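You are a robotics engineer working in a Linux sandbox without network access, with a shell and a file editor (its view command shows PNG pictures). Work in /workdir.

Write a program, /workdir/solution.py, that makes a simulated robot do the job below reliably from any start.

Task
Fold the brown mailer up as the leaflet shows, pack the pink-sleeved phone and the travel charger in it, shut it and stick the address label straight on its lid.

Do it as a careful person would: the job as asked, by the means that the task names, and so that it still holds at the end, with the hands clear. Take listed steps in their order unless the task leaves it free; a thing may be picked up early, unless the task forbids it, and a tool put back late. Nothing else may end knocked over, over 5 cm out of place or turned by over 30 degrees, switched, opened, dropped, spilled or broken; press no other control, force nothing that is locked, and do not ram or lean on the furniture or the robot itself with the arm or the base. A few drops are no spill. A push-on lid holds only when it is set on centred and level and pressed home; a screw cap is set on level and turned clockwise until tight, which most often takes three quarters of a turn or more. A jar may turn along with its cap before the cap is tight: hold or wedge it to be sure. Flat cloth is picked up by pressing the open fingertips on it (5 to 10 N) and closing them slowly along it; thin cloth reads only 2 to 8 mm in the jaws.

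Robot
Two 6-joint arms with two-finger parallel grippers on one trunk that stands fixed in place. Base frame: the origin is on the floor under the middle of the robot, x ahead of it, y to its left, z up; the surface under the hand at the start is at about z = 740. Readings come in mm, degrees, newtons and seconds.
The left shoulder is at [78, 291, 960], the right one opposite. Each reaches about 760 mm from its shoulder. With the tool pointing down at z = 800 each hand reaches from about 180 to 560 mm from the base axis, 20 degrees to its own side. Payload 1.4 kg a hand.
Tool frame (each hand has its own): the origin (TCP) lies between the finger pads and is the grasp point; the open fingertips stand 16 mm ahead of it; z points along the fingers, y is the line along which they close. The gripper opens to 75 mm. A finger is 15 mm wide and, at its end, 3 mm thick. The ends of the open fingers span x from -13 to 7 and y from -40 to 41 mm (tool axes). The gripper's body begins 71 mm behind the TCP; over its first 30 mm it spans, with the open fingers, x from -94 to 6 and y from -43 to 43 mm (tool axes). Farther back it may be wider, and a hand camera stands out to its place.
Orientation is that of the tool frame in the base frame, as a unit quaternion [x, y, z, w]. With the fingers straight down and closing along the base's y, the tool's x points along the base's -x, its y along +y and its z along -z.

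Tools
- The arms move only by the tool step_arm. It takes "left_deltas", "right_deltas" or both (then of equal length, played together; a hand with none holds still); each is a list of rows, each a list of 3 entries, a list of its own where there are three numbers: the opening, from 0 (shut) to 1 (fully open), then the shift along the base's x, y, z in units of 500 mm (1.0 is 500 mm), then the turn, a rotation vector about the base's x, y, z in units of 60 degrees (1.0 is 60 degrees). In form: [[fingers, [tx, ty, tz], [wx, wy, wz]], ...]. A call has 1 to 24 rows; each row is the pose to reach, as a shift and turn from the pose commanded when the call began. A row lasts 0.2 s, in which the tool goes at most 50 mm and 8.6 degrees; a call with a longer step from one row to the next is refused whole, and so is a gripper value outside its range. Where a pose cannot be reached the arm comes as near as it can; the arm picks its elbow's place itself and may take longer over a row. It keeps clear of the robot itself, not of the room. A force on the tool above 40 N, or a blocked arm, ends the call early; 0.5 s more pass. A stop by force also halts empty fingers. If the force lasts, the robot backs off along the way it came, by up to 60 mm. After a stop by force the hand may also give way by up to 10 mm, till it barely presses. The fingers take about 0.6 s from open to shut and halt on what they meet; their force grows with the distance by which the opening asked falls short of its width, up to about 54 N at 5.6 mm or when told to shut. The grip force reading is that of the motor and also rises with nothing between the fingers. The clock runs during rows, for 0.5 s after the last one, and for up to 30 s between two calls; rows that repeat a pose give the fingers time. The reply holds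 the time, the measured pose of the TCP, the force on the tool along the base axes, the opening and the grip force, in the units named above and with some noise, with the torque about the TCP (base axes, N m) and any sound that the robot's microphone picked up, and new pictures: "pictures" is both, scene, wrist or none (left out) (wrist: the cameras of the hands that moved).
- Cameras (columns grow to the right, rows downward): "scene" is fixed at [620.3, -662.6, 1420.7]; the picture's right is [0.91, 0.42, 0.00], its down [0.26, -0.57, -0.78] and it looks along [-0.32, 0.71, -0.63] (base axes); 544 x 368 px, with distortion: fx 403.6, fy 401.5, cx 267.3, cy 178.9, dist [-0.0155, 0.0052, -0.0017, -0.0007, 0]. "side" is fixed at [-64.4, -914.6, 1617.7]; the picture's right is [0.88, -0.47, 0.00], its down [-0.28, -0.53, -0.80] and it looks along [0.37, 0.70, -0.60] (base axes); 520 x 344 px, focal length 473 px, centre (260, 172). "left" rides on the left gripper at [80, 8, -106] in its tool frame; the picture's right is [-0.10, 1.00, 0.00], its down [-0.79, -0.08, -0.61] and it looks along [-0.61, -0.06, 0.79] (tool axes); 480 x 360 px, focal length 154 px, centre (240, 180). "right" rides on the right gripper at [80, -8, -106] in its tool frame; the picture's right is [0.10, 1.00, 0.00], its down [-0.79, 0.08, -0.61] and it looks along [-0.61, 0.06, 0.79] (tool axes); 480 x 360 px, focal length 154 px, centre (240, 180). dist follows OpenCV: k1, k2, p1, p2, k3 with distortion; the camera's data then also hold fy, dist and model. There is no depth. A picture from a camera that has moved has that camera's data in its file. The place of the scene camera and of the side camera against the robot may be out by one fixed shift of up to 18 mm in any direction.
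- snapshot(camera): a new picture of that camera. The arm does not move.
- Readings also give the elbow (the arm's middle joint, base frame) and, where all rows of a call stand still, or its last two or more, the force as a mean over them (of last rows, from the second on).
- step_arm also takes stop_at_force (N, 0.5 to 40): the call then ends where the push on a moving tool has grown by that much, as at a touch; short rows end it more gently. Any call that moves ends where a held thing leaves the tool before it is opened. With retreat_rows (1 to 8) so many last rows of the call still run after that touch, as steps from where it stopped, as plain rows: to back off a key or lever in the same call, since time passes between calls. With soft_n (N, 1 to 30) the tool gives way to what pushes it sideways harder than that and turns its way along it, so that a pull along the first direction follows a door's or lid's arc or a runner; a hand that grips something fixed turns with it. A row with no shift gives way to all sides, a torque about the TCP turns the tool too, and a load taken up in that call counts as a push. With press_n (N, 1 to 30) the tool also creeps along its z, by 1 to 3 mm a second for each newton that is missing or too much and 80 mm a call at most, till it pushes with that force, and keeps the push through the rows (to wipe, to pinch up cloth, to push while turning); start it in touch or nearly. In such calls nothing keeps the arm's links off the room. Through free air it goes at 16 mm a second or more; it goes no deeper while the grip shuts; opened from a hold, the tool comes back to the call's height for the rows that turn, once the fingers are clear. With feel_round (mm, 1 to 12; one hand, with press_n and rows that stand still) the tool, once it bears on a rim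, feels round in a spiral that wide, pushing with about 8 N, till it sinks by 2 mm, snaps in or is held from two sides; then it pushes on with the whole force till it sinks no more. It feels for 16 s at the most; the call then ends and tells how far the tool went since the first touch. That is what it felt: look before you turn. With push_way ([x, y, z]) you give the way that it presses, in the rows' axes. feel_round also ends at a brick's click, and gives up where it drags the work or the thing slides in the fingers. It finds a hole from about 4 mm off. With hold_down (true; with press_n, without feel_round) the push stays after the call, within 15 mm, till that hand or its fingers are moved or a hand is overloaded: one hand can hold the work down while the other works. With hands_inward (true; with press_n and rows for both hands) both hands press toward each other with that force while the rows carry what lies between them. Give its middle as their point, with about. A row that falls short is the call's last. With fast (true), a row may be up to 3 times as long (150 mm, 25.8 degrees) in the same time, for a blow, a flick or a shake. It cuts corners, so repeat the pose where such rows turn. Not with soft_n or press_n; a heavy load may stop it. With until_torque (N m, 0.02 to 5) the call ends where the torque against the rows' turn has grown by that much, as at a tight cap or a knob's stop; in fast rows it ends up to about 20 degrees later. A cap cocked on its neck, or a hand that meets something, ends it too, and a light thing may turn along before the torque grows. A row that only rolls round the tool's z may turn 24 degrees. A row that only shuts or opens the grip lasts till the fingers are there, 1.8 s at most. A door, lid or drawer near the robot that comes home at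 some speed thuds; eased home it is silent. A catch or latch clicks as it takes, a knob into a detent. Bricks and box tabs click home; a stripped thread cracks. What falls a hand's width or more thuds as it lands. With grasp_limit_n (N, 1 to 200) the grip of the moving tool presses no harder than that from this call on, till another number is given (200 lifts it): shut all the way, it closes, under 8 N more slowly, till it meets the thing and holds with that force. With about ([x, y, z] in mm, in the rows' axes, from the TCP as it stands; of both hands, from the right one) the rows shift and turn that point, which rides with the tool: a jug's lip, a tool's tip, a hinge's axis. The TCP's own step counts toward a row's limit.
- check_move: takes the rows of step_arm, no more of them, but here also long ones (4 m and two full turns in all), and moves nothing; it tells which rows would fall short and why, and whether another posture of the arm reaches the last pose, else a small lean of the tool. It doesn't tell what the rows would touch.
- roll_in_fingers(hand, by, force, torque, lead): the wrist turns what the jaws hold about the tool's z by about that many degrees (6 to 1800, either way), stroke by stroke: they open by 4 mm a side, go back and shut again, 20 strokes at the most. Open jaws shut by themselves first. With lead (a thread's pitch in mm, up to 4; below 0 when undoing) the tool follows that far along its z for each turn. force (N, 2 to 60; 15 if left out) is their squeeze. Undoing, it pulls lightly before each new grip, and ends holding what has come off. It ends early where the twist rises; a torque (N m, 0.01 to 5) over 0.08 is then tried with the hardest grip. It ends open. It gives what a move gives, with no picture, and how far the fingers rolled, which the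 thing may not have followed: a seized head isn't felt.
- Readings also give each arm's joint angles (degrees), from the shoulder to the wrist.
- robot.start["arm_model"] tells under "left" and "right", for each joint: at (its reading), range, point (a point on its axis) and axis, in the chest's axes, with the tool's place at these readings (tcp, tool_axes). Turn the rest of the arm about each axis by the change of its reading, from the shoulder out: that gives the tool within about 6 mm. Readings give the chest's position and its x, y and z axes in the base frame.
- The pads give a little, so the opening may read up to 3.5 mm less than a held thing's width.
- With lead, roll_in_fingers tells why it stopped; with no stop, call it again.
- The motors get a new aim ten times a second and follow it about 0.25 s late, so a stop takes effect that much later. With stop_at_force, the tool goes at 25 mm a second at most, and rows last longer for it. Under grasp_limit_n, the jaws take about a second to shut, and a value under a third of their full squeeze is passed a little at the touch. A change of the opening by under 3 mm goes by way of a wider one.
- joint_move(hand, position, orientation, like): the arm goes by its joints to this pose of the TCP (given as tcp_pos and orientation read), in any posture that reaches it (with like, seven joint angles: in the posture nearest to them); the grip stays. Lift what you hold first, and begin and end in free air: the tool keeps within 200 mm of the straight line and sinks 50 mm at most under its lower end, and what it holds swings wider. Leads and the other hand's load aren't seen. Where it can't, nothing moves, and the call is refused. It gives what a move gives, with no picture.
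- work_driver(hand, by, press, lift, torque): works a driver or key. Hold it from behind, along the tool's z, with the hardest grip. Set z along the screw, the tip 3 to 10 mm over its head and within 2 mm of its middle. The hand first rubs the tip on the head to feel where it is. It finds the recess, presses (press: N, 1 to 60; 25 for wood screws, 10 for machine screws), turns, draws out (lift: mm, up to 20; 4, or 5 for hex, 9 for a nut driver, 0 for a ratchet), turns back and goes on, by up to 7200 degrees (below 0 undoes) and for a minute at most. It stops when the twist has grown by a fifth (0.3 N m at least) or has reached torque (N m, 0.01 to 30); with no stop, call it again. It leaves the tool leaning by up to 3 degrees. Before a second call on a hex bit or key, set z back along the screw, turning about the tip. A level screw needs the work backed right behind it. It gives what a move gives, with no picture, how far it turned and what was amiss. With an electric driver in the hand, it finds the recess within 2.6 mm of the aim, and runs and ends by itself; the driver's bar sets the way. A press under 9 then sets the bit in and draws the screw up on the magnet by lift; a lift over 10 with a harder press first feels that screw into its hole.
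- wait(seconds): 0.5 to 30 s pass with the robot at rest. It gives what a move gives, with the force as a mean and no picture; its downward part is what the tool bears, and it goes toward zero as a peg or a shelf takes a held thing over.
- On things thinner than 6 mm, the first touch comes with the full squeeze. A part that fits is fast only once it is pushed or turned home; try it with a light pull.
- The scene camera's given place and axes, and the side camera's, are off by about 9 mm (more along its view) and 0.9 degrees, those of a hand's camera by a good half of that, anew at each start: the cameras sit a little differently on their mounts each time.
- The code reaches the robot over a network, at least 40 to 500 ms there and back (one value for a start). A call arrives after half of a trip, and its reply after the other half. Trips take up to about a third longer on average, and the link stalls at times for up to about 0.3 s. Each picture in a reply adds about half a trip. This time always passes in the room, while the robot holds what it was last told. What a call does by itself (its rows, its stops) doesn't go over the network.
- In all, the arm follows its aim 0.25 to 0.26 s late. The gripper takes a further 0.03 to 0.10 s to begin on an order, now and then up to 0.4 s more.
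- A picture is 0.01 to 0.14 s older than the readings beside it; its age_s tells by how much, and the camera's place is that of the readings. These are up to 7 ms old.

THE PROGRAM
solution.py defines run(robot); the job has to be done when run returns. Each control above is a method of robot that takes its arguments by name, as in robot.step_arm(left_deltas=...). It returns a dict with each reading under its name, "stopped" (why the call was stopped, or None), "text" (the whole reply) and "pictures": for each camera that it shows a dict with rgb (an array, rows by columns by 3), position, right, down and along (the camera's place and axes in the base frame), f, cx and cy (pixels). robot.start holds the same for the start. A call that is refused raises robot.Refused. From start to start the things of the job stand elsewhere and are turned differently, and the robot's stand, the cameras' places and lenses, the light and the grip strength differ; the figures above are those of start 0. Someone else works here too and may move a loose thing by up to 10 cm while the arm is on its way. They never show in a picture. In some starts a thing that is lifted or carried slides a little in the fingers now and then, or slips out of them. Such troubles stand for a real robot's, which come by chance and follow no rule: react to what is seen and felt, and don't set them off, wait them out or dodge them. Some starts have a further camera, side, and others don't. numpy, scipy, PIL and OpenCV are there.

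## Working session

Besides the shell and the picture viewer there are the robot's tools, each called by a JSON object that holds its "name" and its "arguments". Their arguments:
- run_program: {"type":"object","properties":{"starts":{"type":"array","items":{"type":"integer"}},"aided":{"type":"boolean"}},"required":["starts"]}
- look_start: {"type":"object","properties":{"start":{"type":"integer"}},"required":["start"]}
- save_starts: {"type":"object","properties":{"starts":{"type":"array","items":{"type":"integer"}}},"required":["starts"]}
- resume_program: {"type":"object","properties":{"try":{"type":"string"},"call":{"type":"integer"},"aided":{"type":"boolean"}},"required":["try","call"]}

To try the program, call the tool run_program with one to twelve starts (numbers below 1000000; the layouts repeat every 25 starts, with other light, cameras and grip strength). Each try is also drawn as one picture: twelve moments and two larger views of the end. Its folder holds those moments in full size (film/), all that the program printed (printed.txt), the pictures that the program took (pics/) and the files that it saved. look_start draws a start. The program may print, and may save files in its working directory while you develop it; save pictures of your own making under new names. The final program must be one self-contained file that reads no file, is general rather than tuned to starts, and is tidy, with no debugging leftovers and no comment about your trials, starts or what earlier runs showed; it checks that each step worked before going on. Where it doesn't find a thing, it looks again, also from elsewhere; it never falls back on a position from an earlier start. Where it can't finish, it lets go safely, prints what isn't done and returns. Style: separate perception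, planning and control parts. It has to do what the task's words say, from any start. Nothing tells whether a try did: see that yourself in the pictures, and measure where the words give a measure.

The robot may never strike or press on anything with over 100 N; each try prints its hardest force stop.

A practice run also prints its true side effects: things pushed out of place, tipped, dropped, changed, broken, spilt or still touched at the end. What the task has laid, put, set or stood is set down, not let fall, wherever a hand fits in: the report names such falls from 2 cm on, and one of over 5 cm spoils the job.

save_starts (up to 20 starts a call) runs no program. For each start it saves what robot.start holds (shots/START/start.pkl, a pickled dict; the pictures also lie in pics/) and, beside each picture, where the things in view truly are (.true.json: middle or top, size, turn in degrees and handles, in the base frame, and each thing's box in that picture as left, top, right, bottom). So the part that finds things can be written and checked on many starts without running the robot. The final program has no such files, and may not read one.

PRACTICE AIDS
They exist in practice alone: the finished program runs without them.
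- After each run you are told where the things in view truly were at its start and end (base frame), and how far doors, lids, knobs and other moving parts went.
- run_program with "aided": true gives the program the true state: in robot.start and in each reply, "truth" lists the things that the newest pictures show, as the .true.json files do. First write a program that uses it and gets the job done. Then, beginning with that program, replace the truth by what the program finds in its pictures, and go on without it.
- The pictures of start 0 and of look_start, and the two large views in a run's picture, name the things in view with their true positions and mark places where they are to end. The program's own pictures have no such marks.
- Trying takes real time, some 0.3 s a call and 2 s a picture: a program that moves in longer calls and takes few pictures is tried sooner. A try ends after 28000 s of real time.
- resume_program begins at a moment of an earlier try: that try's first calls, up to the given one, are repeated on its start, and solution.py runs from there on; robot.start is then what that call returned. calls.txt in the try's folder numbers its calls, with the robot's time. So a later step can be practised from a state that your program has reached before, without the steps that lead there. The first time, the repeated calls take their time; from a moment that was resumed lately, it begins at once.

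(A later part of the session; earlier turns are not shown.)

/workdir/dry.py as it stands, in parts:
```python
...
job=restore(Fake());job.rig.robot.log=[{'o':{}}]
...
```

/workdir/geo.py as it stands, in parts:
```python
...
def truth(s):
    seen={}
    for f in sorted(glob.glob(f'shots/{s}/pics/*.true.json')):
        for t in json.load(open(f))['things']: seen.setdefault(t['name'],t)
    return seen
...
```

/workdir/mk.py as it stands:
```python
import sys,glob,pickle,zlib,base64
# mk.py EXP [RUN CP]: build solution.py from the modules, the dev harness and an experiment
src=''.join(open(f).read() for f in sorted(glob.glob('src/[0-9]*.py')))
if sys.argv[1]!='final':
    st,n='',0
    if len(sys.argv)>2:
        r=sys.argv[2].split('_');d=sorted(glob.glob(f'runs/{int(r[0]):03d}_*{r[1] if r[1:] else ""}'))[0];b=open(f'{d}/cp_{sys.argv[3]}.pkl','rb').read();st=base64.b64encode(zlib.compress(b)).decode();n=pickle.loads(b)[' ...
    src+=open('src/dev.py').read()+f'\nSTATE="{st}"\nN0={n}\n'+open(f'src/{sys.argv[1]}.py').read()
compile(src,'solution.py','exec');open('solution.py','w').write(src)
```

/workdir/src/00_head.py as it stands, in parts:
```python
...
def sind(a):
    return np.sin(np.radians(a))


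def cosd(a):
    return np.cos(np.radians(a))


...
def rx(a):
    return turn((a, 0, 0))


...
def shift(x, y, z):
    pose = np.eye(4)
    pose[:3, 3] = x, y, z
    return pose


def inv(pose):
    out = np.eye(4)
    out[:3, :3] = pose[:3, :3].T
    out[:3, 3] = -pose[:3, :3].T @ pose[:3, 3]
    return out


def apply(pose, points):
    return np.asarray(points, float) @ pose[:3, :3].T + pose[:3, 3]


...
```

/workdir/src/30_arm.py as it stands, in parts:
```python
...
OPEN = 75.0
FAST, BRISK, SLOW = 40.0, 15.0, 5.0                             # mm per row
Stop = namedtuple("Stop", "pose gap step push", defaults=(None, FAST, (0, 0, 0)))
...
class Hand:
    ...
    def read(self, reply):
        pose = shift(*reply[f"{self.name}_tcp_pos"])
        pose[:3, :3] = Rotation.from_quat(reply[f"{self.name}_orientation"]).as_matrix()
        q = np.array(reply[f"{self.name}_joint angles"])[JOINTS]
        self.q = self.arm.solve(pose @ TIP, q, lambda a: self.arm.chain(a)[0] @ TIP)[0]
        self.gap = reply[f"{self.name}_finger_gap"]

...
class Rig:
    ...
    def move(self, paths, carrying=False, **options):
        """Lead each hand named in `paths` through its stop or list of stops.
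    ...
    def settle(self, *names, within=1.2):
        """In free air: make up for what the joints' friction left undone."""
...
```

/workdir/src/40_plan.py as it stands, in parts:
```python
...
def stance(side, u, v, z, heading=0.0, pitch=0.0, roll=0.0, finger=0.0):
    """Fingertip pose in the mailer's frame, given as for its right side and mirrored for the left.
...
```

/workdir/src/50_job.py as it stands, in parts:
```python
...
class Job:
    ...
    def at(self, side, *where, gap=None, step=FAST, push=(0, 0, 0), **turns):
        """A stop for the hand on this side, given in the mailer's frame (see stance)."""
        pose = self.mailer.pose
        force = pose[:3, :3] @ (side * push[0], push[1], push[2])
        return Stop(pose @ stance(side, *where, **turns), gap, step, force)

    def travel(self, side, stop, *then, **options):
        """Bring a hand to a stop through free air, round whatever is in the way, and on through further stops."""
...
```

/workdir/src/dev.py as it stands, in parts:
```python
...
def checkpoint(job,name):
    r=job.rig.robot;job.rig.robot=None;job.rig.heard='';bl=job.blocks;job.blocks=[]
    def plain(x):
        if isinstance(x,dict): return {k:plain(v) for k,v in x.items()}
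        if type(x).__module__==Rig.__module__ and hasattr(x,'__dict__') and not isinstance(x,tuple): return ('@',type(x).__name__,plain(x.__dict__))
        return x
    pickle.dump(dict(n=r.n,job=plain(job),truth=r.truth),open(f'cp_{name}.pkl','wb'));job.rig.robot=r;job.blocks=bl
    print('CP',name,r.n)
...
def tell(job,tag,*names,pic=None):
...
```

```bash
cd /workdir && for f in x12 x14 x15 x19 x21 x22 x23 x24; do echo "#### $f"; cat src/$f.py; done; cat dry.py
```

```text
#### x12
def experiment(job,r):
    G=job.rig;h='left'
    job.hold(1,70,25,25,(90,35,-5))
    any(job.scoop(-1,Swing(('front_ear',1),24,52,('front_ear',1)),36,7,1.3,lambda a:(0,5,8),22) for _ in range(3));tell(job,'rest',h)
    job.crank(-1,'front',42);job.flatten(-1,'front',15);tell(job,'flat',h,pic=h);cheat(job)
    checkpoint(job,'a');W=Swing('front',-48,58,'front');T=(90,35,-25)
    p=W.behind(13,T,10,0)
    G.move({h:[job.at(-1,48,-135,60,*T,gap=0),job.at(-1,p[0],p[1]-10,p[2],*T,step=BRISK),job.at(-1,*p,*T,step=SLOW,push=(0,2,0))]});tell(job,'behind',h)
    a=job.push_round(-1,lambda a:(W,10,T),13,52,4.3,5,1.5)
    G.move({h:[job.at(-1,*W.behind(22,T,d,c),*T,step=8) for d,c in ((10,8),(18,6),(18,0))]});tell(job,'deeper',h)
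    job.push_round(-1,lambda a:(W,np.interp(a,(70,110),(18,8)),T),22,158,5,16,1.0);job.lift_off(-1);tell(job,'rest',h,pic=h)
    job.park(-1);job.lift_off(1);cheat(job);checkpoint(job,'front')
    job.hold(1,50,10,25,(90,35,0));tell(job,'hold','right',pic='left')
    any(job.scoop(-1,Swing(('back_ear',1),-24,52,('back_ear',1)),36,7,1.3,lambda a:(0,5,8),22) for _ in range(3));tell(job,'rest',h)
    job.crank(-1,'back',64);job.flatten(-1,'back',28);tell(job,'flat',h,pic=h);cheat(job);checkpoint(job,'b')
    T=(0,10,50)
    c=lambda a:(Swing('lid',np.interp(a,(26,58),(135,87)),np.interp(a,(60,110),(58,27)),'back'),16,T)
    p=c(26)[0].behind(26,T,16,5)
    G.move({h:[job.at(-1,175,p[1]-30,p[2]+30,*T,gap=0),job.at(-1,155,p[1],p[2],*T,step=BRISK),job.at(-1,*p,*T,step=10)]});tell(job,'behind',h)
    job.push_round(-1,c,26,80,2.4,5,1.0);tell(job,'rest',h,pic=h)
    job.lift_off(1);job.hold(1,150,20,28,(0,10,25));checkpoint(job,'c')
    c=lambda a:(Swing('lid',87,np.interp(a,(60,110),(58,27)),'back'),16,T)
    job.push_round(-1,c,40,162,2.5,8);tell(job,'rest',h,pic=h)
    G.move({h:Stop(shift(0,70,0)@G[h].goal)});job.park(-1);job.lift_off(1);tell(job,'rest',h,pic='left right');cheat(job);checkpoint(job,'back')
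#### x14
def experiment(job,r):
    G=job.rig;h='left'
    job.mailer.folds['front']=85;job.carry(1,(365,-31,-90));tell(job,'carried','right',pic='right');cheat(job)
    job.hold(1,50,10,25,(90,35,0))
    any(job.scoop(-1,Swing(('back_ear',1),-24,52,('back_ear',1)),36,7,1.3,lambda a:(0,5,8),22) for _ in range(3));tell(job,'rest',h)
    job.crank(-1,'back',60);job.flatten(-1,'back',24);tell(job,'flat',h,pic=h);cheat(job);checkpoint(job,'b')
    T=(0,10,55);S=Swing(('wing',1),-78,48,'back');c=lambda a:(S,14,T)
    p=S.behind(14,T,14,4)
    G.move({h:[job.at(-1,175,p[1]-30,p[2]+30,*T,gap=0),job.at(-1,155,p[1],p[2],*T,step=BRISK),job.at(-1,*p,*T,step=10)]});tell(job,'behind',h)
    job.push_round(-1,c,14,80,2.2,3);tell(job,'rest',h,pic=h)
    job.lift_off(1);job.hold(1,150,20,28,(0,10,25));checkpoint(job,'c')
    job.push_round(-1,c,34,130,1.8,3);tell(job,'rest',h,pic=h)
    U=(0,-12,55);B=Swing('back',78,47,'back');p=B.behind(55,U,0)
    G.move({h:[job.at(-1,*S.behind(55,T,-10),*T,step=BRISK),job.at(-1,140,p[1]+15,p[2]+25,*U,step=BRISK),job.at(-1,*p,*U,step=10)]});tell(job,'behind',h)
    job.push_round(-1,lambda a:(B,0,U),60,156,4.5,16);tell(job,'rest',h,pic=h)
    G.move({h:[job.at(-1,150,95,90,*U,step=BRISK)]});job.park(-1);job.lift_off(1);tell(job,'rest',h,pic='left right');cheat(job);checkpoint(job,'back')
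#### x15
def experiment(job,r):
    G=job.rig;job.mailer.folds.update({'front':85,'back':85,('front_ear',1):-18,('front_ear',-1):-10,('back_ear',1):-10,('back_ear',-1):-3})
    for w,s in (('front',-1),('front',1),('back',1),('back',-1)):
        h=SIDE_HAND[s]
        if w=='back': G.move({SIDE_HAND[-s]:job.at(-s,190,30,220,70,40,0)})
        job.clamp(-s,w);job.fold_ear(s,w,168);tell(job,'rest',h,pic=h)
        job.park(s);job.let_go(-s,34 if w=='front' else 70);G.move({SIDE_HAND[-s]:job.at(-s,190,30,220,70,40,0)}) if w=='back' else 0;job.park(-s);cheat(job)
    tell(job,'rest',h,pic='left right');checkpoint(job,'ears')
#### x19
def experiment(job,r):
    G=job.rig;job.tabs=1;sync(job);job.ignore=('front',)
    job.carry(1,(410,25,-90));job.park(1);sync(job);job.ignore=('innerR','outerR','topR','front_earR','back_earR')
    job.hold(-1,*HOLD);checkpoint(job,'h')
    job.roll_side(1);tell(job,'rest','right',pic='right');job.ignore=();job.lift_off(-1);job.park(-1);sync(job,'right');job.press_home(1);job.park(1);tell(job,'end','right',pic='right');checkpoint(job,'r')
HOLD=(48,-22,25,(90,24,-3))
#### x21
def true_pose(r,name):
    t=r.truth[name];return on_table(*t['centre'][:2],t['yaw'])
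def pack(job,r,name,width,thick,level,v):
    G=job.rig;H=G['left'];P=true_pose(r,name);depth=9
    def grasp(P,z): return P@stance(-1,0,0,z,90,5,0)
    opts=[P@rz(a) for a in (0,180)]
    def margin(P):
        q,m=H.arm.reach(grasp(P,10),H.plan);return np.minimum(q-H.arm.limits[0],H.arm.limits[1]-q).min()-10*m
    P=max(opts,key=margin);S=lambda z,gap=None,step=FAST,P=P,f=0:Stop(grasp(P,z),gap,step,(0,0,f))
    job.travel(-1,S(80,OPEN),S(thick+12,None,BRISK));G.settle('left');tell(job,'above','left',pic='left')
    G.move({'left':S(thick-depth,None,SLOW)});tell(job,'down','left')
    G.move({'left':[S(thick-depth,0)]*3});tell(job,'grip','left')
    G.move({'left':[S(thick+20,None,BRISK),S(115,None,BRISK)]},carrying=True);tell(job,'lifted','left',pic='left')
    w=max(0,H.force[2]*0);B=job.mailer.pose@shift(0,v,level)
    job.travel(-1,S(100-level,None,25,B),S(80-level,None,BRISK,B),carrying=True);G.settle('left');tell(job,'over','left',pic='left')
    G.move({'left':S(thick-depth+8,None,8,B)},carrying=True);tell(job,'low','left')
    G.move({'left':S(thick-depth,None,3,B,-3)},carrying=True);tell(job,'set','left')
    here=Stop(H.pose,None,SLOW)
    G.move({'left':[here]+[here._replace(gap=width+5)]*3+[raised(here,30),raised(here._replace(step=BRISK),75)]});tell(job,'off','left',pic='left')
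    print({k:r.truth[name].get(k) for k in('centre','yaw','tilt')})
def experiment(job,r):
    G=job.rig;sync(job);job.mailer.folds.update({'front':89.5,**{(e,1):90 for e in('outer','top','inner')}});job.ignore=('front',)
    job.carry(1,(400,0,-65));job.park(1);sync(job,'right');job.ignore=()
    pack(job,r,'pink-sleeved phone',57,17,3,-1)
    pack(job,r,'travel charger',38,19,20,-1)
    job.park(-1);job.ignore=('front',);job.carry(1,(390,0,-90));job.park(1);sync(job);tell(job,'end','right',pic='right');checkpoint(job,'p')
#### x22
def experiment(job,r):
    G=job.rig;sync(job);job.tabs=0
    job.ignore=('tuck',);job.clamp(-1,'back',5);job.mailer.folds['back']=89;job.ignore=('wingR',);job.fold_wing(1);tell(job,'rest','right',pic='right')
    job.ignore=('tuck',);job.park(1);job.let_go(-1,60);job.mailer.folds['back']=85;job.park(-1);sync(job)
    job.clamp(1,'back',5);job.mailer.folds['back']=89;job.ignore=('wingL',);job.fold_wing(-1);tell(job,'rest','left',pic='left');job.park(-1);checkpoint(job,'w')
    job.ignore=('tuck',);job.crank_tuck(1);tell(job,'rest','right',pic='left');checkpoint(job,'t')
#### x23
def experiment(job,r):
    G=job.rig;job.tabs=0
    job.ignore=('tuck',);job.crank_tuck(1);job.ignore=('tuck','lid');job.shut_lid(-1)
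    tell(job,'rest','right',pic='left');job.park(-1,1);tell(job,'rest','left',pic='right left');cheat(job);checkpoint(job,'s')
#### x24
def experiment(job,r):
    G=job.rig;sync(job);job.tabs=0;job.mailer.folds.update(lid=91,tuck=89,back=90);h='right'
    t=r.truth['address label'];P=on_table(*t['centre'][:2],t['yaw']);lean=25
    def S(v,z,gap,step=SLOW,f=None): return Stop(P@shift(0,v,z)@rx(lean)@shift(0,gap/2 if f is None else f,0)@stance(1,0,0,0,90),gap,step)
    def T(tag,pic='left right'):
        tell(job,tag,pic=pic)
        if 'DRY' not in globals(): print('   ',apply(inv(P),G[h].place),G[h].gap,{k:r.truth['address label'].get(k) for k in('centre','yaw','tilt','foot_top_z')})
    job.travel(1,S(-58,115,50,FAST),S(-41,66,50,BRISK));G.settle(h)
    job.travel(-1,Stop(on_table(300,-190,-90)@stance(-1,0,0,100,80,45,0),OPEN));T('before')
    G.move({h:[S(-34,64,50,2),S(-29,67,50,2),S(-26,73,50,2)]});T('under')
    G.move({h:[S(-23,79,50,2),S(-20,84,40,2)]});T('raised')
    G.move({h:[S(-20,84,g) for g in (32,24,16,8,0,0)]});T('shut');checkpoint(job,'g')
    G.move({h:[S(-20,100,0,4),S(-12,125,0,4)]});T('peel')
    G.move({h:[S(0,160,0,5)]});T('up');checkpoint(job,'u')
# dry.py: kinematic dry run of solution.py's experiment (no robot); prints joint margins (-v all) and clearances (-cN: below N mm)
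import sys,numpy as np
sys.modules['sol']=type(sys)('sol')
G=sys.modules['sol'].__dict__;exec(compile(open('/workdir/solution.py').read(),'solution.py','exec'),G)
globals().update({k:v for k,v in G.items() if not k.startswith('__')})
LV=np.array([(0,-7,4,3),(20,-28,4,5.5),(45,-50,4,11),(55,-70,5,22),(62,-100,6,24),(75,-100,6,24)],float)
def _finger():
    P=[]
    for z in np.r_[np.arange(0,55,3.),55,58,62,68,75]:
        x0,x1,t=[np.interp(z,LV[:,0],LV[:,k]) for k in (1,2,3)]
        P+=[(x,y,-z) for x in np.linspace(x0,x1,int((x1-x0)/6)+2) for y in (0,t)]
    return np.array(P)
FP=_finger();_g=lambda *r:np.stack(np.meshgrid(*r),-1).reshape(-1,3)
BODY=_g(np.linspace(-100,3,16),np.linspace(-43,43,12),[-84,-100,-116.]);CAM=np.vstack([_g(*[[-12,0,12.]]*3)+(83,0,-135),_g(np.arange(-20,80,8.),[0],[-135])])
def tube(a,b,r):
    w=unit(b-a);e=unit(np.cross(w,(.3,.5,.8)));f=np.cross(w,e);t=np.arange(0,360,20)
    return np.vstack([a+s*(b-a)+k*r*(np.outer(cosd(t),e)+np.outer(sind(t),f)) for s in np.linspace(0,1,int(np.linalg.norm(b-a)/12)+2) for k in ((1,.5) if s in(0,1) else (1,))])
def cloud(arm,q,gap):
    T=arm.tip(q);p,P,A=arm.chain(q);P=apply(T@inv(p@TIP),P)
    F=np.vstack([(FP+(0,gap/2,0))*(1,s,1) for s in(-1,1)]);hub=apply(T,(-48.5,0,-184))
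    return dict(tip=apply(T,F[F[:,2]>-8]),fin=apply(T,F[(F[:,2]<=-8)&(F[:,2]>-50)]),car=apply(T,F[F[:,2]<=-50]),body=apply(T,BODY),cam=apply(T,CAM),
      j6=tube(apply(T,(-48.5,0,-100)),apply(T,(-48.5,0,-200)),31),j5=tube(hub,hub+95*unit(P[4]-hub),29),arm=np.vstack([tube(P[4],P[3],33),tube(P[3],P[2],33)]))
HULL={n:cv2.convexHull(p.outline[:,:2].astype(np.float32))[:,0].astype(float) for n,p in PANELS.items()}
def dist(P,name,frame,far=40):
    L=apply(inv(frame),P);L=L[np.abs(L[:,2])<far]
    if not len(L): return far
    h=HULL[name];e=np.roll(h,-1,0)-h;w=L[:,None,:2]-h
    d=np.linalg.norm(w-np.clip((w*e).sum(-1)/(e*e).sum(-1),0,1)[...,None]*e,axis=-1).min(1)
    d[(e[:,0]*w[...,1]-e[:,1]*w[...,0]>=0).all(1)]=0
    return np.hypot(d,np.maximum(np.abs(L[:,2])-1.5,0)).min()
nm=lambda n:n if isinstance(n,str) else n[0]+'LR'[n[1]>0]
def clearance(C,mailer,show,ignore=()):
    out={}
    for n,f in mailer.frames().items():
        if nm(n) in ignore or n in ignore or n[0] in ignore: continue
        for k,P in C.items():
            if k=='tip' or (k=='fin' and abs(f[2,2])>.99 and f[2,3]<745): continue
            d=dist(P,n,f)
            if d<show: out[k+'/'+nm(n)]=d
    for k,P in C.items():
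        if k not in('tip','fin') and P[:,2].min()-TABLE_Z<show: out[k+'/table']=P[:,2].min()-TABLE_Z
    return out
class Fake:
    truth={};n=0;log=[{}];tag='';all=False
    def angles(s): return ''
    def snapshot(s,**k): pass
    def wait(s,**k): pass
    def box(s): return job.mailer.place.copy()
SHOW=([float(a[2:]) for a in sys.argv if a.startswith('-c')]+[0])[0]
def dmove(self,paths,**o):
    import traceback;from scipy.spatial import cKDTree
    fr=traceback.extract_stack()[-2];where=f'{fr.name}:{fr.lineno}'
    for name,s in paths.items():
        H=self[name];rows,end=H.rows([s] if isinstance(s,Stop) else s)
        A=np.array([a for a,_ in rows]);m=np.minimum(A-H.arm.limits[0],H.arm.limits[1]-A).min(0)
        step=np.abs(np.diff(np.vstack([H.aim,A]),axis=0)).max()
        if m.min()<4 or step>20 or '-v' in sys.argv: print('   ',where,name,len(rows),'q',A[-1],'margin',m.min().round(1),m.argmin(),'step',step.round())
        if SHOW:
            O=self[HANDS[1-HANDS.index(name)]];T=cKDTree(np.vstack(list(cloud(O.arm,O.arm.solve(O.goal,O.plan)[0],O.opening).values())));res={}
            keep=H.push,H.aim;H.push=np.zeros(3);H.aim=H.arm.solve(H.goal,H.plan)[0];free=H.rows([x._replace(push=(0,0,0)) for x in ([s] if isinstance(s,Stop) else s)])[0];H.push,H.aim=keep
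            for i,(q,gap) in enumerate(free):
                C=cloud(H.arm,q,gap);c=clearance(C,job.mailer,SHOW,getattr(job,'ignore',()))
                for k,P in C.items():
                    d=T.query(P)[0].min()
                    if d<SHOW+5: c[k+'/OTHER']=d
                if C['cam'][:,0].mean()<205 and C['cam'][:,2].mean()<880: c['camx']=C['cam'][:,0].mean()
                for k,d in c.items():
                    if d<res.get(k,(1e9,))[0]: res[k]=(d,i)
            if res: print('  ',where,name[0],len(free),' '.join(f'{k}:{d:.0f}@{i}' for k,(d,i) in sorted(res.items(),key=lambda x:x[1])[:7]))
        H.goal,H.push,H.plan,H.lead=end;H.q=H.plan.copy();H.aim,H.opening=rows[-1];H.gap=H.opening
Rig.move=dmove;Rig.settle=lambda *a,**k:None
G['checkpoint']=lambda *a:None;G['DRY']=True
if '-t' not in sys.argv: G['tell']=lambda job,tag,*a,**k:None
job=restore(Fake());job.rig.robot.log=[{'o':{}}]
if __name__=='__main__':
    try: experiment(job,job.rig.robot);print('dry ok')
    except Trouble as e:
        import traceback;print([f'{f.name}:{f.lineno}' for f in traceback.extract_tb(e.__traceback__)],e,[H.plan for H in job.rig.hands.values()])
```

View /workdir/v/leaflet.png

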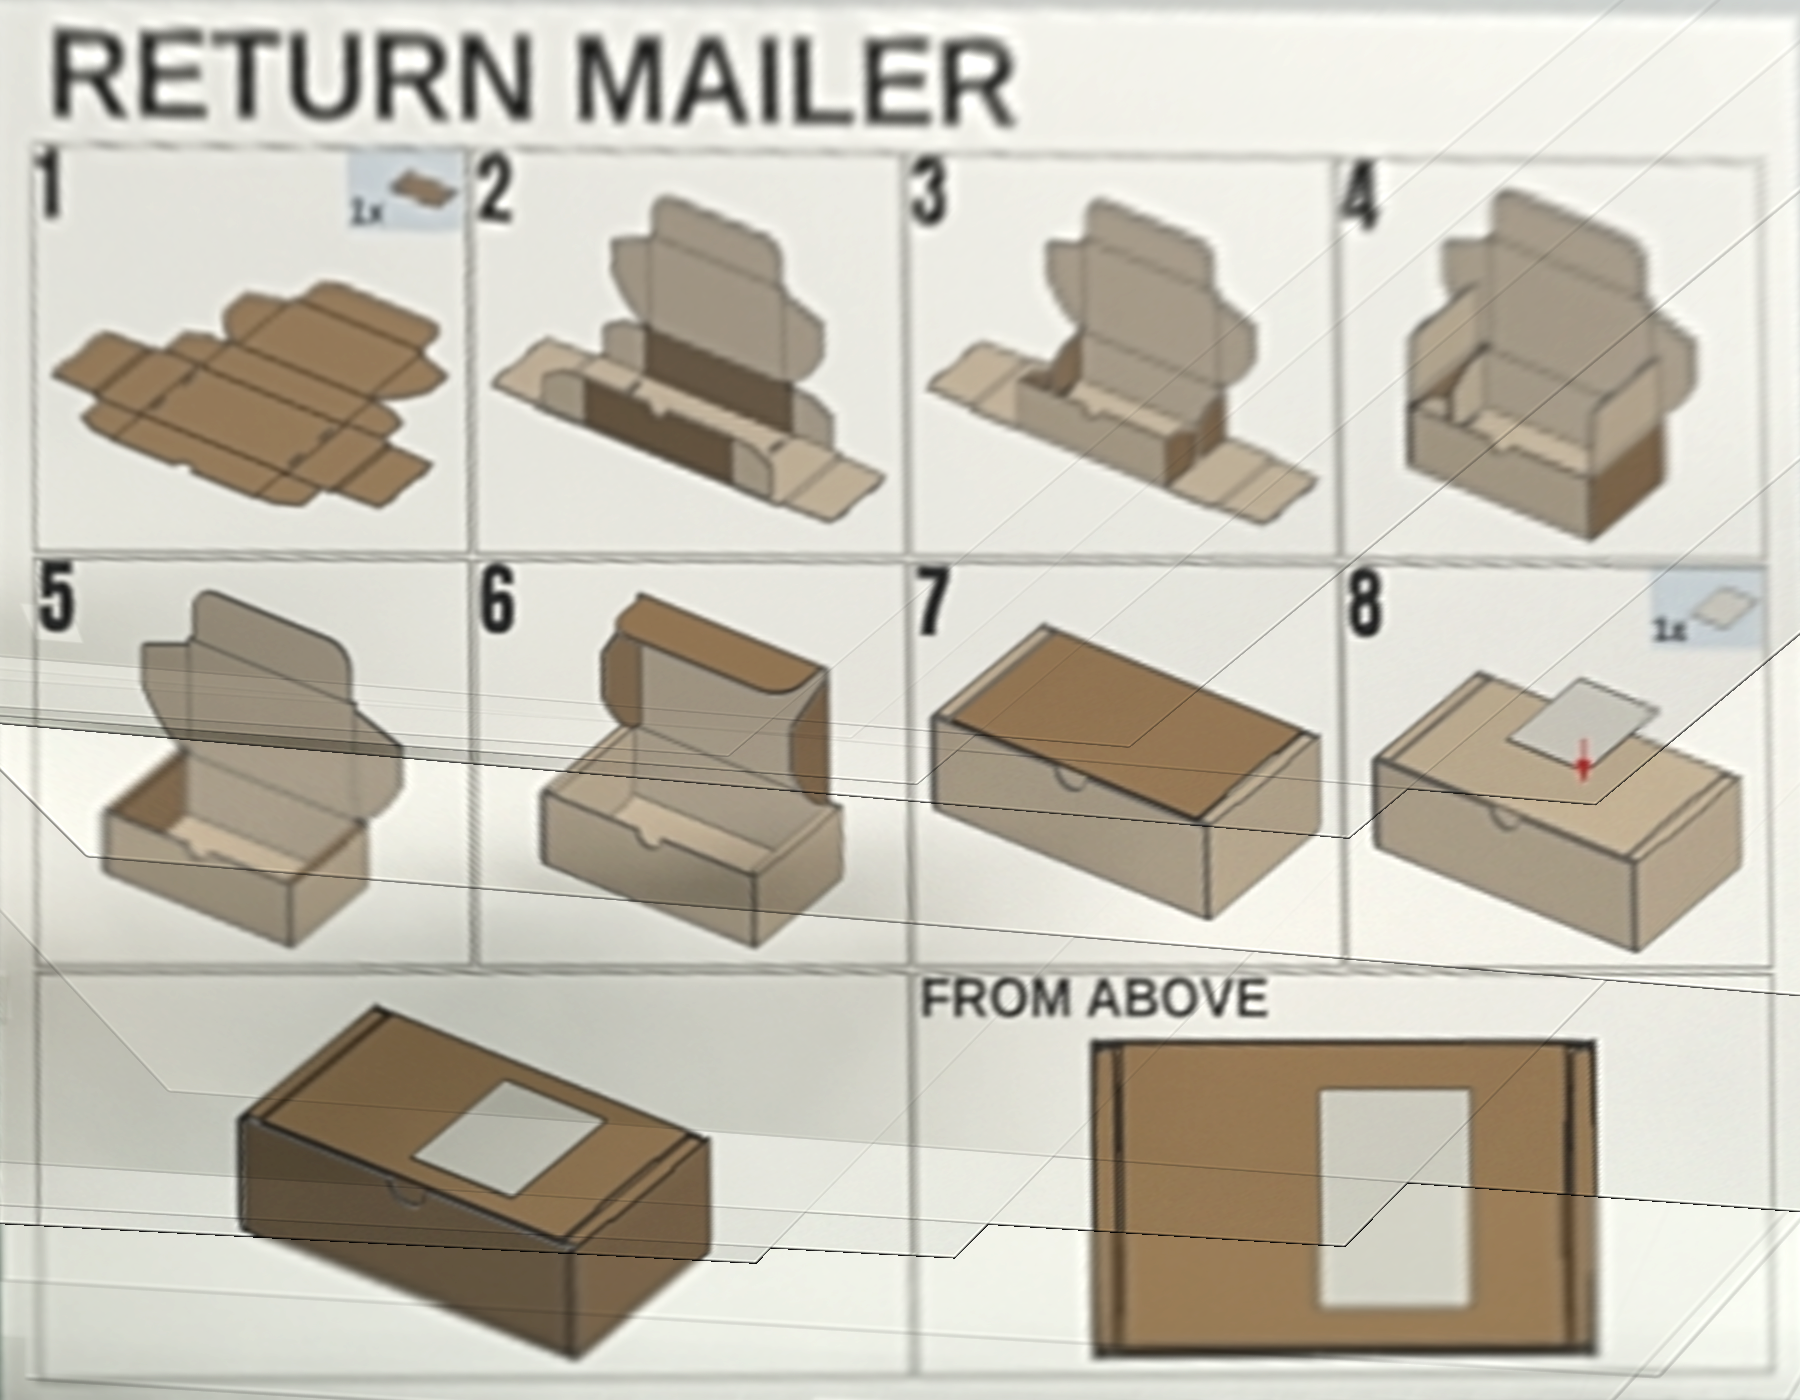

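```bash
cd /workdir && ls runs/068_start2/pics | tail -20; cat runs/068_start2/printed.txt | tail -30; cat mont.py; cat geo.py; python3 - <<'E'
import json,glob
print(open(sorted(glob.glob('shots/2/pics/*scene*.true.json'))[0]).read()[:6000])
E
```

```text
485_left.json
485_left.png
486_right.json
486_right.png
488_left.json
488_left.png
489_right.json
489_right.png
491_left.json
491_left.png
492_right.json
492_right.png
494_left.json
494_left.png
495_right.json
495_right.png
497_left.json
497_left.png
498_right.json
498_right.png
before | 387,3,741 -87 t0 fw=89 row=90 rwt=84 riw=96 bw=90 liw=92 lwt=87 low=90 llw=93 lid=92 rlw=92 tf=88
    [ -1.  -19.4  75.8] 50.0 {'centre': [326.0, -352.0, 815.0], 'yaw': -87.0, 'tilt': 0, 'foot_top_z': [814.0, 816.0]}
under | fw=89 row=90 rwt=84 riw=96 bw=90 liw=92 lwt=87 low=90 llw=93 lid=92 rlw=92 tf=88
    [ -1.2 -11.1  80.6] 49.9 {'centre': [327.0, -352.0, 821.0], 'yaw': -87.0, 'tilt': 0, 'foot_top_z': [815.0, 827.0]}
raised | fw=89 row=90 rwt=84 riw=96 bw=90 liw=92 lwt=87 low=90 llw=93 lid=92 rlw=92 tf=88
    [-0.9 -6.2 90.6] 40.3 {'centre': [332.0, -352.0, 827.0], 'yaw': -87.0, 'tilt': 1, 'foot_top_z': [815.0, 838.0]}
shut | fw=89 row=90 rwt=84 riw=96 bw=90 liw=92 lwt=87 low=90 llw=93 lid=92 rlw=92 tf=88
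    [ -0.9 -20.7  85.3] 0.4 {'centre': [334.0, -352.0, 827.0], 'yaw': -87.0, 'tilt': 0, 'foot_top_z': [815.0, 840.0]}
CP g 419
peel | fw=89 row=90 rwt=84 riw=96 bw=90 liw=92 lwt=87 low=90 llw=93 lid=92 rlw=92 tf=88
    [ -0.5 -11.7 127.2] 0.4 {'centre': [332.0, -352.0, 848.0], 'yaw': -87.0, 'tilt': 58, 'foot_top_z': [815.0, 882.0]}
up | fw=89 row=90 rwt=84 riw=96 bw=90 liw=92 lwt=87 low=90 llw=93 lid=92 rlw=92 tf=88
    [ -0.7   0.7 161.3] 0.4 {'centre': [338.0, -352.0, 880.0], 'yaw': -87.0, 'tilt': 67, 'foot_top_z': [843.0, 916.0]}
CP u 425
calls 425 real 43
import cv2,numpy as np,glob,sys
# usage: mont.py run cols scale [crop x0,y0,x1,y1] pattern...
run=sorted(glob.glob(f'runs/{int(sys.argv[1]):03d}_*'))[0];cols=int(sys.argv[2]);sc=float(sys.argv[3]);a=sys.argv[4:];crop=None
if a[0].count(',')==3: crop=list(map(int,a[0].split(',')));a=a[1:]
fs=[]
for p in a: fs+=sorted(glob.glob(f'{run}/{p}.png' if '/' in p else f'{run}/pics/{p}.png'))
ims=[]
for f in fs:
    i=cv2.imread(f)
    if 'left' in f or 'right' in f: i=i[::-1,::-1]
    if crop: i=i[crop[1]:crop[3],crop[0]:crop[2]]
    i=(255*(i/255.)**0.75).astype(np.uint8)
    i=cv2.resize(i,None,fx=sc,fy=sc,interpolation=cv2.INTER_CUBIC if sc>1 else cv2.INTER_AREA)
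    cv2.putText(i,f.split('/')[-1][:-4],(3,14),0,0.5,(0,255,255),1);ims.append(i)
h=max(i.shape[0] for i in ims);w=max(i.shape[1] for i in ims)
ims=[np.pad(i,((0,h-i.shape[0]),(0,w-i.shape[1]),(0,0))) for i in ims]
while len(ims)%cols: ims.append(ims[0]*0)
cv2.imwrite('v/a.png',np.vstack([np.hstack(ims[k:k+cols]) for k in range(0,len(ims),cols)]));print(len(fs))
import numpy as np, cv2, pickle, json, glob
def ray(c,u,v):
    x=(u-c['cx'])/c['f']; y=(v-c['cy'])/c.get('fy',c['f'])
    d=np.array(c['right'])*x+np.array(c['down'])*y+np.array(c['along'])
    return d/np.linalg.norm(d)
def hit(c,u,v,z):
    d=ray(c,u,v);p=np.array(c['position']);return p+d*(z-p[2])/d[2]
def proj(c,P):
    P=np.asarray(P,float)-np.array(c['position'])
    z=P@np.array(c['along']);x=P@np.array(c['right'])/z;y=P@np.array(c['down'])/z
    if 'dist' in c:
        k1,k2,p1,p2,k3=c['dist'];r2=x*x+y*y;g=1+k1*r2+k2*r2*r2+k3*r2**3
        x,y=x*g+2*p1*x*y+p2*(r2+2*x*x),y*g+p1*(r2+2*y*y)+2*p2*x*y
    return np.stack([c['cx']+c['f']*x,c['cy']+c.get('fy',c['f'])*y],-1)
def load(s): return pickle.load(open(f'shots/{s}/start.pkl','rb'))
def truth(s):
    seen={}
    for f in sorted(glob.glob(f'shots/{s}/pics/*.true.json')):
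        for t in json.load(open(f))['things']: seen.setdefault(t['name'],t)
    return seen
def top(c,x0=100,x1=1100,y0=-700,y1=700,res=1.5,z=741):
    xs=np.arange(x1,x0,-res);ys=np.arange(y1,y0,-res)
    X,Y=np.meshgrid(xs,ys,indexing='ij')
    uv=proj(c,np.stack([X,Y,X*0+z],-1)).astype(np.float32)
    return cv2.remap(c['rgb'],uv[...,0],uv[...,1],cv2.INTER_CUBIC)
{"time_s": 0.0, "things": [{"name": "brown mailer", "centre": [395.0, -31.0, 741.0], "size": [196.0, 113.0, 3.0], "yaw": -90.0, "tilt": 0, "foot_top_z": [740.0, 743.0], "box": [179, 154, 246, 204]}, {"name": "pink-sleeved phone", "centre": [289.0, 353.0, 748.0], "size": [132.0, 57.0, 17.0], "yaw": 93.0, "tilt": 0, "foot_top_z": [740.0, 757.0], "box": [307, 196, 353, 230]}, {"name": "brown mailer inside", "top": [399.0, -31.0, 743.0], "size": [152.0, 86.0], "yaw": -90.0}, {"name": "travel charger", "centre": [466.0, 368.0, 749.0], "size": [56.0, 38.0, 19.0], "yaw": -29.0, "tilt": 0, "foot_top_z": [740.0, 759.0], "box": [292, 249, 314, 270]}, {"name": "address label", "centre": [326.0, -352.0, 815.0], "size": [60.0, 80.0, 0.0], "yaw": -87.0, "tilt": 0, "foot_top_z": [814.0, 816.0], "box": [139, 101, 165, 120]}, {"name": "brown mailer front wall", "centre": [310.0, -31.0, 741.0], "moves": "turns", "axis": [0.0, 1.0, 0.0], "pivot": [339.0, -31.0, 741.0], "now": 0.0, "shut_open": [90.0, 0.0], "box": [202, 144, 256, 180]}, {"name": "brown mailer right front ear", "centre": [311.0, -151.0, 741.0], "handles": [[315.0, -171.0, 741.0]], "moves": "turns", "axis": [-1.0, 0.0, 0.0], "pivot": [309.0, -126.0, 741.0], "now": -0.0, "shut_open": [90.0, 0.0], "box": [192, 140, 213, 153]}, {"name": "brown mailer right outer wall", "centre": [396.0, -159.0, 741.0], "moves": "turns", "axis": [-1.0, 0.0, 0.0], "pivot": [396.0, -129.0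, 741.0], "now": -0.0, "shut_open": [90.0, 0.0], "box": [166, 145, 202, 175]}, {"name": "brown mailer right wall top", "centre": [396.0, -191.0, 741.0], "moves": "turns", "axis": [-1.0, 0.0, 0.0], "pivot": [396.0, -187.0, 741.0], "now": 0.0, "shut_open": [90.0, 0.0], "box": [166, 146, 188, 166]}, {"name": "brown mailer left front ear", "centre": [311.0, 88.0, 741.0], "handles": [[315.0, 108.0, 741.0]], "moves": "turns", "axis": [1.0, 0.0, 0.0], "pivot": [309.0, 63.0, 741.0], "now": -0.0, "shut_open": [90.0, 0.0], "box": [246, 169, 265, 186]}, {"name": "brown mailer right inner wall", "centre": [396.0, -223.0, 741.0], "handles": [[396.0, -244.0, 741.0]], "moves": "turns", "axis": [-1.0, 0.0, 0.0], "pivot": [396.0, -194.0, 741.0], "now": 0.0, "shut_open": [90.0, 0.0], "box": [155, 139, 187, 165]}, {"name": "brown mailer back wall", "centre": [481.0, -31.0, 741.0], "moves": "turns", "axis": [0.0, -1.0, 0.0], "pivot": [452.0, -31.0, 741.0], "now": -0.0, "shut_open": [90.0, 0.0], "box": [167, 176, 224, 217]}, {"name": "brown mailer left inner wall", "centre": [395.0, 161.0, 741.0], "handles": [[395.0, 181.0, 741.0]], "moves": "turns", "axis": [1.0, 0.0, 0.0], "pivot": [395.0, 132.0, 741.0], "now": 0.0, "shut_open": [90.0, 0.0], "box": [241, 191, 275, 222]}, {"name": "brown mailer right back ear", "centre": [480.0, -151.0, 741.0], "handles": [[476.0, -170.0, 741.0]], "moves": "turns", "axis": [-1.0, 0.0, 0.0], "pivot": [482.0, -126.0, 741.0], "now": 0.0, "shut_open": [90.0, 0.0], "box": [160, 170, 179, 186]}, {"name": "brown mailer left wall top", "centre": [395.0, 129.0, 741.0], "moves": "turns", "axis": [1.0, 0.0, 0.0], "pivot": [395.0, 125.0, 741.0], "now": 0.0, "shut_open": [90.0, 0.0], "box": [240, 189, 261, 214]}, {"name": "brown mailer left outer wall", "centre": [395.0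, 96.0, 741.0], "moves": "turns", "axis": [1.0, 0.0, 0.0], "pivot": [395.0, 67.0, 741.0], "now": -0.0, "shut_open": [90.0, 0.0], "box": [224, 180, 261, 214]}]}
```

```bash
cd /workdir
cat > src/x25.py <<'E'
def experiment(job,r):
    G=job.rig;job.tabs=0;h='right';B=job.mailer.pose;lean=52;top=61.5
    def S(v,z,gap=0,step=SLOW): return Stop(B@shift(20,v,z)@rx(lean)@shift(0,gap/2,0)@stance(1,0,0,0,90),gap,step)
    def T(tag,pic='left right'):
        tell(job,tag,'right','left',pic=pic)
        if 'DRY' not in globals():
            t=r.truth['address label'];print('   ',apply(inv(B),t['centre']),{k:t.get(k) for k in('yaw','tilt','foot_top_z')})
    def L(v,z,f=0,step=SLOW): return job.at(-1,-20,v,z,90,25,0,gap=0,step=step,push=(0,0,-f))
    job.travel(-1,job.at(-1,130,20,100,90,45,0,gap=OPEN))
    job.travel(1,S(-10,135,0,20));G.settle(h);T('over')
    arc=lambda a:S(40-62*cosd(a),top+62*sind(a),0,3)
    G.move({h:[S(40-62*sind(lean),top+62*cosd(lean)+6)]});G.settle(h);T('near')
    G.move({h:[arc(a) for a in (38,30,22,14)]});T('bent')
    G.move({h:[arc(9),S(-20,top+6,0,3)]});T('laid')
    job.ignore=('lid',)
    G.move({'left':[L(26,top+30,0,BRISK),L(26,top+5,0,BRISK),L(26,top,5)]});T('pinned');checkpoint(job,'p')
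    G.move({h:[S(-20,top+6,g) for g in (5,10,16,22)]});T('open')
    G.move({h:[S(-32,top+6,22,3)]});T('out1')
    G.move({h:[S(-48,top+6,22,3)]});T('out2')
    G.move({h:[S(-70,top+30,22,10)]});T('out3');checkpoint(job,'o')
E
python3 mk.py x25 68 u && python3 dry.py -c12 -v
```

```text
resume 068_start2 425
    travel:905 left 13 q [ 13.   19.2 116.3  29.3  49.4 -69.2] margin 47.4 4 step 6.0
    travel:905 right 24 q [ 62.7  23.7 117.2   5.4 132.9 -42.7] margin 26.2 5 step 4.0
    experiment:1315 right 6 q [ 62.4  28.1 119.8  -0.9 132.7 -43.2] margin 45.1 4 step 1.0
    experiment:1316 right 11 q [ 64.2  32.2 122.2  -6.  133.7 -41. ] margin 44.3 4 step 1.0
    experiment:1317 right 4 q [ 63.9  33.8 122.2  -7.9 133.5 -41.6] margin 44.2 4 step 0.0
    experiment:1319 left 18 q [ 40.   44.4  85.4  37.2  75.3 -45. ] margin 46.1 3 step 5.0
    experiment:1320 right 4 q [ 62.9  31.8 120.6  -6.1 132.6 -42.7] margin 45.0 4 step 1.0
    experiment:1321 right 5 q [ 64.9  31.  122.7  -5.1 134.1 -40.2] margin 43.9 4 step 1.0
    experiment:1322 right 6 q [ 67.2  30.  124.   -3.5 135.3 -37.4] margin 42.7 4 step 0.0
   experiment:1322 r 6 fin/front:11@3
    experiment:1323 right 4 q [ 70.5  24.5 124.5   4.4 136.8 -33.3] margin 41.2 4 step 2.0
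dry ok
```

{"name": "resume_program", "arguments": {"try": "068_start2", "call": 425, "aided": true}}

```text
start 2: the program ran to its end; ended at 1035 s after 31 calls; force stops 0; side effects: post label is still touched; picture: runs/069_start2/film.png
truly, at the start (base frame, mm): brown mailer middle [395.0, -31.0, 741.0], turned -90.0 degrees; pink-sleeved phone middle [289.0, 353.0, 748.0], turned 93.0 degrees; brown mailer inside top [399.0, -31.0, 743.0], turned -90.0 degrees; travel charger middle [466.0, 368.0, 749.0], turned -29.0 degrees; address label middle [326.0, -352.0, 815.0], turned -87.0 degrees; brown mailer front wall middle [310.0, -31.0, 741.0], turned to 0.0 degrees (shut 90.0, open 0.0); brown mailer right front ear middle [311.0, -151.0, 741.0], turned to -0.0 degrees (shut 90.0, open 0.0); brown mailer right outer wall middle [396.0, -159.0, 741.0], turned to -0.0 degrees (shut 90.0, open 0.0); brown mailer right wall top middle [396.0, -191.0, 741.0], turned to 0.0 degrees (shut 90.0, open 0.0); brown mailer left front ear middle [311.0, 88.0, 741.0], turned to -0.0 degrees (shut 90.0, open 0.0); brown mailer right inner wall middle [396.0, -223.0, 741.0], turned to 0.0 degrees (shut 90.0, open 0.0); brown mailer back wall middle [481.0, -31.0, 741.0], turned to -0.0 degrees (shut 90.0, open 0.0); brown mailer left inner wall middle [395.0, 161.0, 741.0], turned to 0.0 degrees (shut 90.0, open 0.0); brown mailer right back ear middle [480.0, -151.0, 741.0], turned to 0.0 degrees (shut 90.0, open 0.0); brown mailer left wall top middle [395.0, 129.0, 741.0], turned to 0.0 degrees (shut 90.0, open 0.0); brown mailer left outer wall middle [395.0, 96.0, 741.0], turned to -0.0 degrees (shut 90.0, open 0.0)
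truly, at the end (base frame, mm): brown mailer middle [387.0, 3.0, 741.0], turned -88.0 degrees; address label middle [390.0, -18.0, 800.0], turned -87.0 degrees; brown mailer lid middle [388.0, 3.0, 797.0], turned to 91.8 degrees (shut 90.0, open 0.0); brown mailer back wall middle [443.0, 6.0, 771.0], turned to 90.6 degrees (shut 90.0, open 0.0); brown mailer front wall middle [330.0, 1.0, 770.0], turned to 89.1 degrees (shut 90.0, open 0.0); brown mailer tuck flap middle [334.0, 1.0, 769.0], turned to 87.7 degrees (shut 90.0, open 0.0); brown mailer right lid wing middle [392.0, -83.0, 776.0], turned to 92.1 degrees (shut 90.0, open 0.0); brown mailer right wall top middle [391.0, -92.0, 800.0], turned to 83.7 degrees (shut 90.0, open 0.0); brown mailer right inner wall middle [391.0, -88.0, 772.0], turned to 95.5 degrees (shut 90.0, open 0.0); brown mailer right outer wall middle [392.0, -95.0, 771.0], turned to 89.5 degrees (shut 90.0, open 0.0); brown mailer right front ear middle [359.0, -93.0, 770.0], turned to 89.5 degrees (shut 90.0, open 0.0); brown mailer left lid wing middle [385.0, 89.0, 776.0], turned to 92.6 degrees (shut 90.0, open 0.0); brown mailer left wall top middle [383.0, 98.0, 800.0], turned to 87.1 degrees (shut 90.0, open 0.0); brown mailer left inner wall middle [383.0, 95.0, 771.0], turned to 92.2 degrees (shut 90.0, open 0.0); brown mailer left outer wall middle [383.0, 102.0, 771.0], turned to 89.5 degrees (shut 90.0, open 0.0); label feeder middle [369.0, -350.0, 777.0], turned -87.0 degrees
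truly, parts that move: brown mailer front wall turns from 90 (shut) to 0 (open) degrees: 0 at the start, 0 to 89.1 on the way, 89.1 at the end; brown mailer right front ear turns from 90 (shut) to 0 (open) degrees: -0 at the start, -0 to 89.5 on the way, 89.5 at the end; brown mailer right outer wall turns from 90 (shut) to 0 (open) degrees: -0 at the start, -0 to 89.5 on the way, 89.5 at the end; brown mailer right wall top turns from 90 (shut) to 0 (open) degrees: 0 at the start, 0 to 83.7 on the way, 83.7 at the end; brown mailer left front ear turns from 90 (shut) to 0 (open) degrees: -0 at the start, -0 to -0 on the way, -0 at the end; brown mailer right inner wall turns from 90 (shut) to 0 (open) degrees: 0 at the start, 0 to 95.5 on the way, 95.5 at the end; brown mailer back wall turns from 90 (shut) to 0 (open) degrees: -0 at the start, -0 to 90.6 on the way, 90.6 at the end; brown mailer left inner wall turns from 90 (shut) to 0 (open) degrees: 0 at the start, 0 to 92.2 on the way, 92.2 at the end
l[-129.5 19.4 101.1] e[0.5 -0.6 1.1] F[0. 0.2 -0.1] g75 | 387,3,741 -87 t0 fw=89 rfe=90 row=90 rwt=84 riw=96 bw=90 lwt=87 low=90 lid=92 rlw=92 tf=88
    [ 19.5   9.  118. ] {'yaw': -86.0, 'tilt': 43, 'foot_top_z': [831.0, 885.0]}
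near r[19.3 -7.5 106.7] e[-0.7 1.3 1. ] F[-0.2 0.2 -0.3] g0 l[-129.5 19.2 101.1] e[0.5 -0.8 1.1] F[0. 0.1 -0.1] g75 | fw=89 rfe=90 row=90 rwt=84 riw=96 bw=90 lwt=87 low=90 lid=92 rlw=92 tf=88
    [18.6 10.  89. ] {'yaw': -87.0, 'tilt': 42, 'foot_top_z': [803.0, 855.0]}
bent r[20.5 -20.7 75.6] e[0.5 -0.6 -0.9] F[-0.5 1. -0.2] g0 l[-129.5 19. 101.1] e[0.5 -1. 1.1] F[0.1 0.2 -0.3] g75 | fw=89 rfe=90 row=90 rwt=84 riw=96 bw=90 lwt=87 low=90 lid=92 rlw=92 tf=88
    [20.3  4.9 72. ] {'yaw': -87.0, 'tilt': 14, 'foot_top_z': [800.0, 825.0]}
laid r[22.4 -20.6 67.3] e[2.4 -0.6 -0.2] F[-0.6 0.7 -0. ] g0 l[-129.6 19. 101.1] e[0.4 -1. 1.1] F[0.1 0.2 -0.4] g75 | fw=89 rfe=90 row=90 rwt=84 riw=96 bw=90 lwt=87 low=90 lid=92 rlw=92 tf=88
    [20.3  4.9 67. ] {'yaw': -87.0, 'tilt': 1, 'foot_top_z': [799.0, 816.0]}
pinned r[22.1 -20.8 66.9] e[2.1 -0.8 -0.6] F[-0.5 0.6 0.1] g0 l[17.5 23. 61.2] e[-2.5 -3. -0.3] F[0.5 0.4 -5.4] g0 | 387,3,741 -88 t0 fw=89 rfe=90 row=90 rwt=84 riw=96 bw=90 liw=92 lwt=87 low=90 llw=93 lid=92 rlw=92 tf=88
    [20.2  3.9 67. ] {'yaw': -87.0, 'tilt': 2, 'foot_top_z': [798.0, 815.0]}
CP p 444
open r[17.6 -13.3 78.6] e[-2.4 -0.1 2.4] F[-0.3 1.3 -0.3] g22 l[17.7 22.8 61.2] e[-2.3 -3.2 -0.3] F[0.5 0.4 -5.4] g0 | fw=89 rfe=90 row=90 rwt=84 riw=96 bw=91 liw=92 lwt=87 low=90 llw=93 lid=92 rlw=92 tf=88
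    [20.4  6.9 69. ] {'yaw': -87.0, 'tilt': 2, 'foot_top_z': [798.0, 820.0]}
out1 r[20.1 -25.4 76.4] e[0.1 -0.2 0.2] F[-0.5 1.1 -0.4] g22 l[17.7 22.8 61.2] e[-2.3 -3.2 -0.3] F[0.5 0.4 -5.4] g0 | fw=89 rfe=90 row=90 rwt=84 riw=96 bw=91 liw=92 lwt=87 low=90 llw=93 lid=92 rlw=92 tf=88
    [21.2  2.9 64. ] {'yaw': -87.0, 'tilt': 2, 'foot_top_z': [798.0, 811.0]}
out2 r[21.2 -41.6 77.3] e[1.2 -0.3 1.1] F[-0.6 1. -0.3] g22 l[17.7 22.8 61.2] e[-2.3 -3.2 -0.3] F[0.5 0.4 -5.3] g0 | fw=89 rfe=90 row=90 rwt=84 riw=96 bw=91 liw=92 lwt=87 low=90 llw=93 lid=92 rlw=92
    [21.1  1.9 60. ] {'yaw': -87.0, 'tilt': 2, 'foot_top_z': [797.0, 802.0]}
out3 r[20.7 -64.1 101. ] e[0.7 -0.9 0.9] F[-0.5 1.2 -0.5] g22 l[17.7 22.8 61.2] e[-2.3 -3.2 -0.3] F[0.5 0.4 -5.3] g0 | fw=89 rfe=90 row=90 rwt=84 riw=96 bw=91 liw=92 lwt=87 low=90 llw=93 lid=92 rlw=92 tf=88
    [21.1  1.9 60. ] {'yaw': -87.0, 'tilt': 2, 'foot_top_z': [797.0, 802.0]}
CP o 456
calls 456 real 73
```

```bash
cd /workdir && ls runs/069_start2/pics | grep png | tr '\n' ' '; python3 mont.py 69 4 1.6 120,80,360,260 '*_right' && cp v/a.png v/b.png && python3 mont.py 69 4 1.6 120,80,360,260 '*_left'
```

```text
500_right.png 503_left.png 504_right.png 510_left.png 511_right.png 513_left.png 514_right.png 516_left.png 517_right.png 519_left.png 520_right.png 522_left.png 523_right.png 525_left.png 526_right.png 528_left.png 529_right.png 531_left.png 532_right.png 10
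9
```

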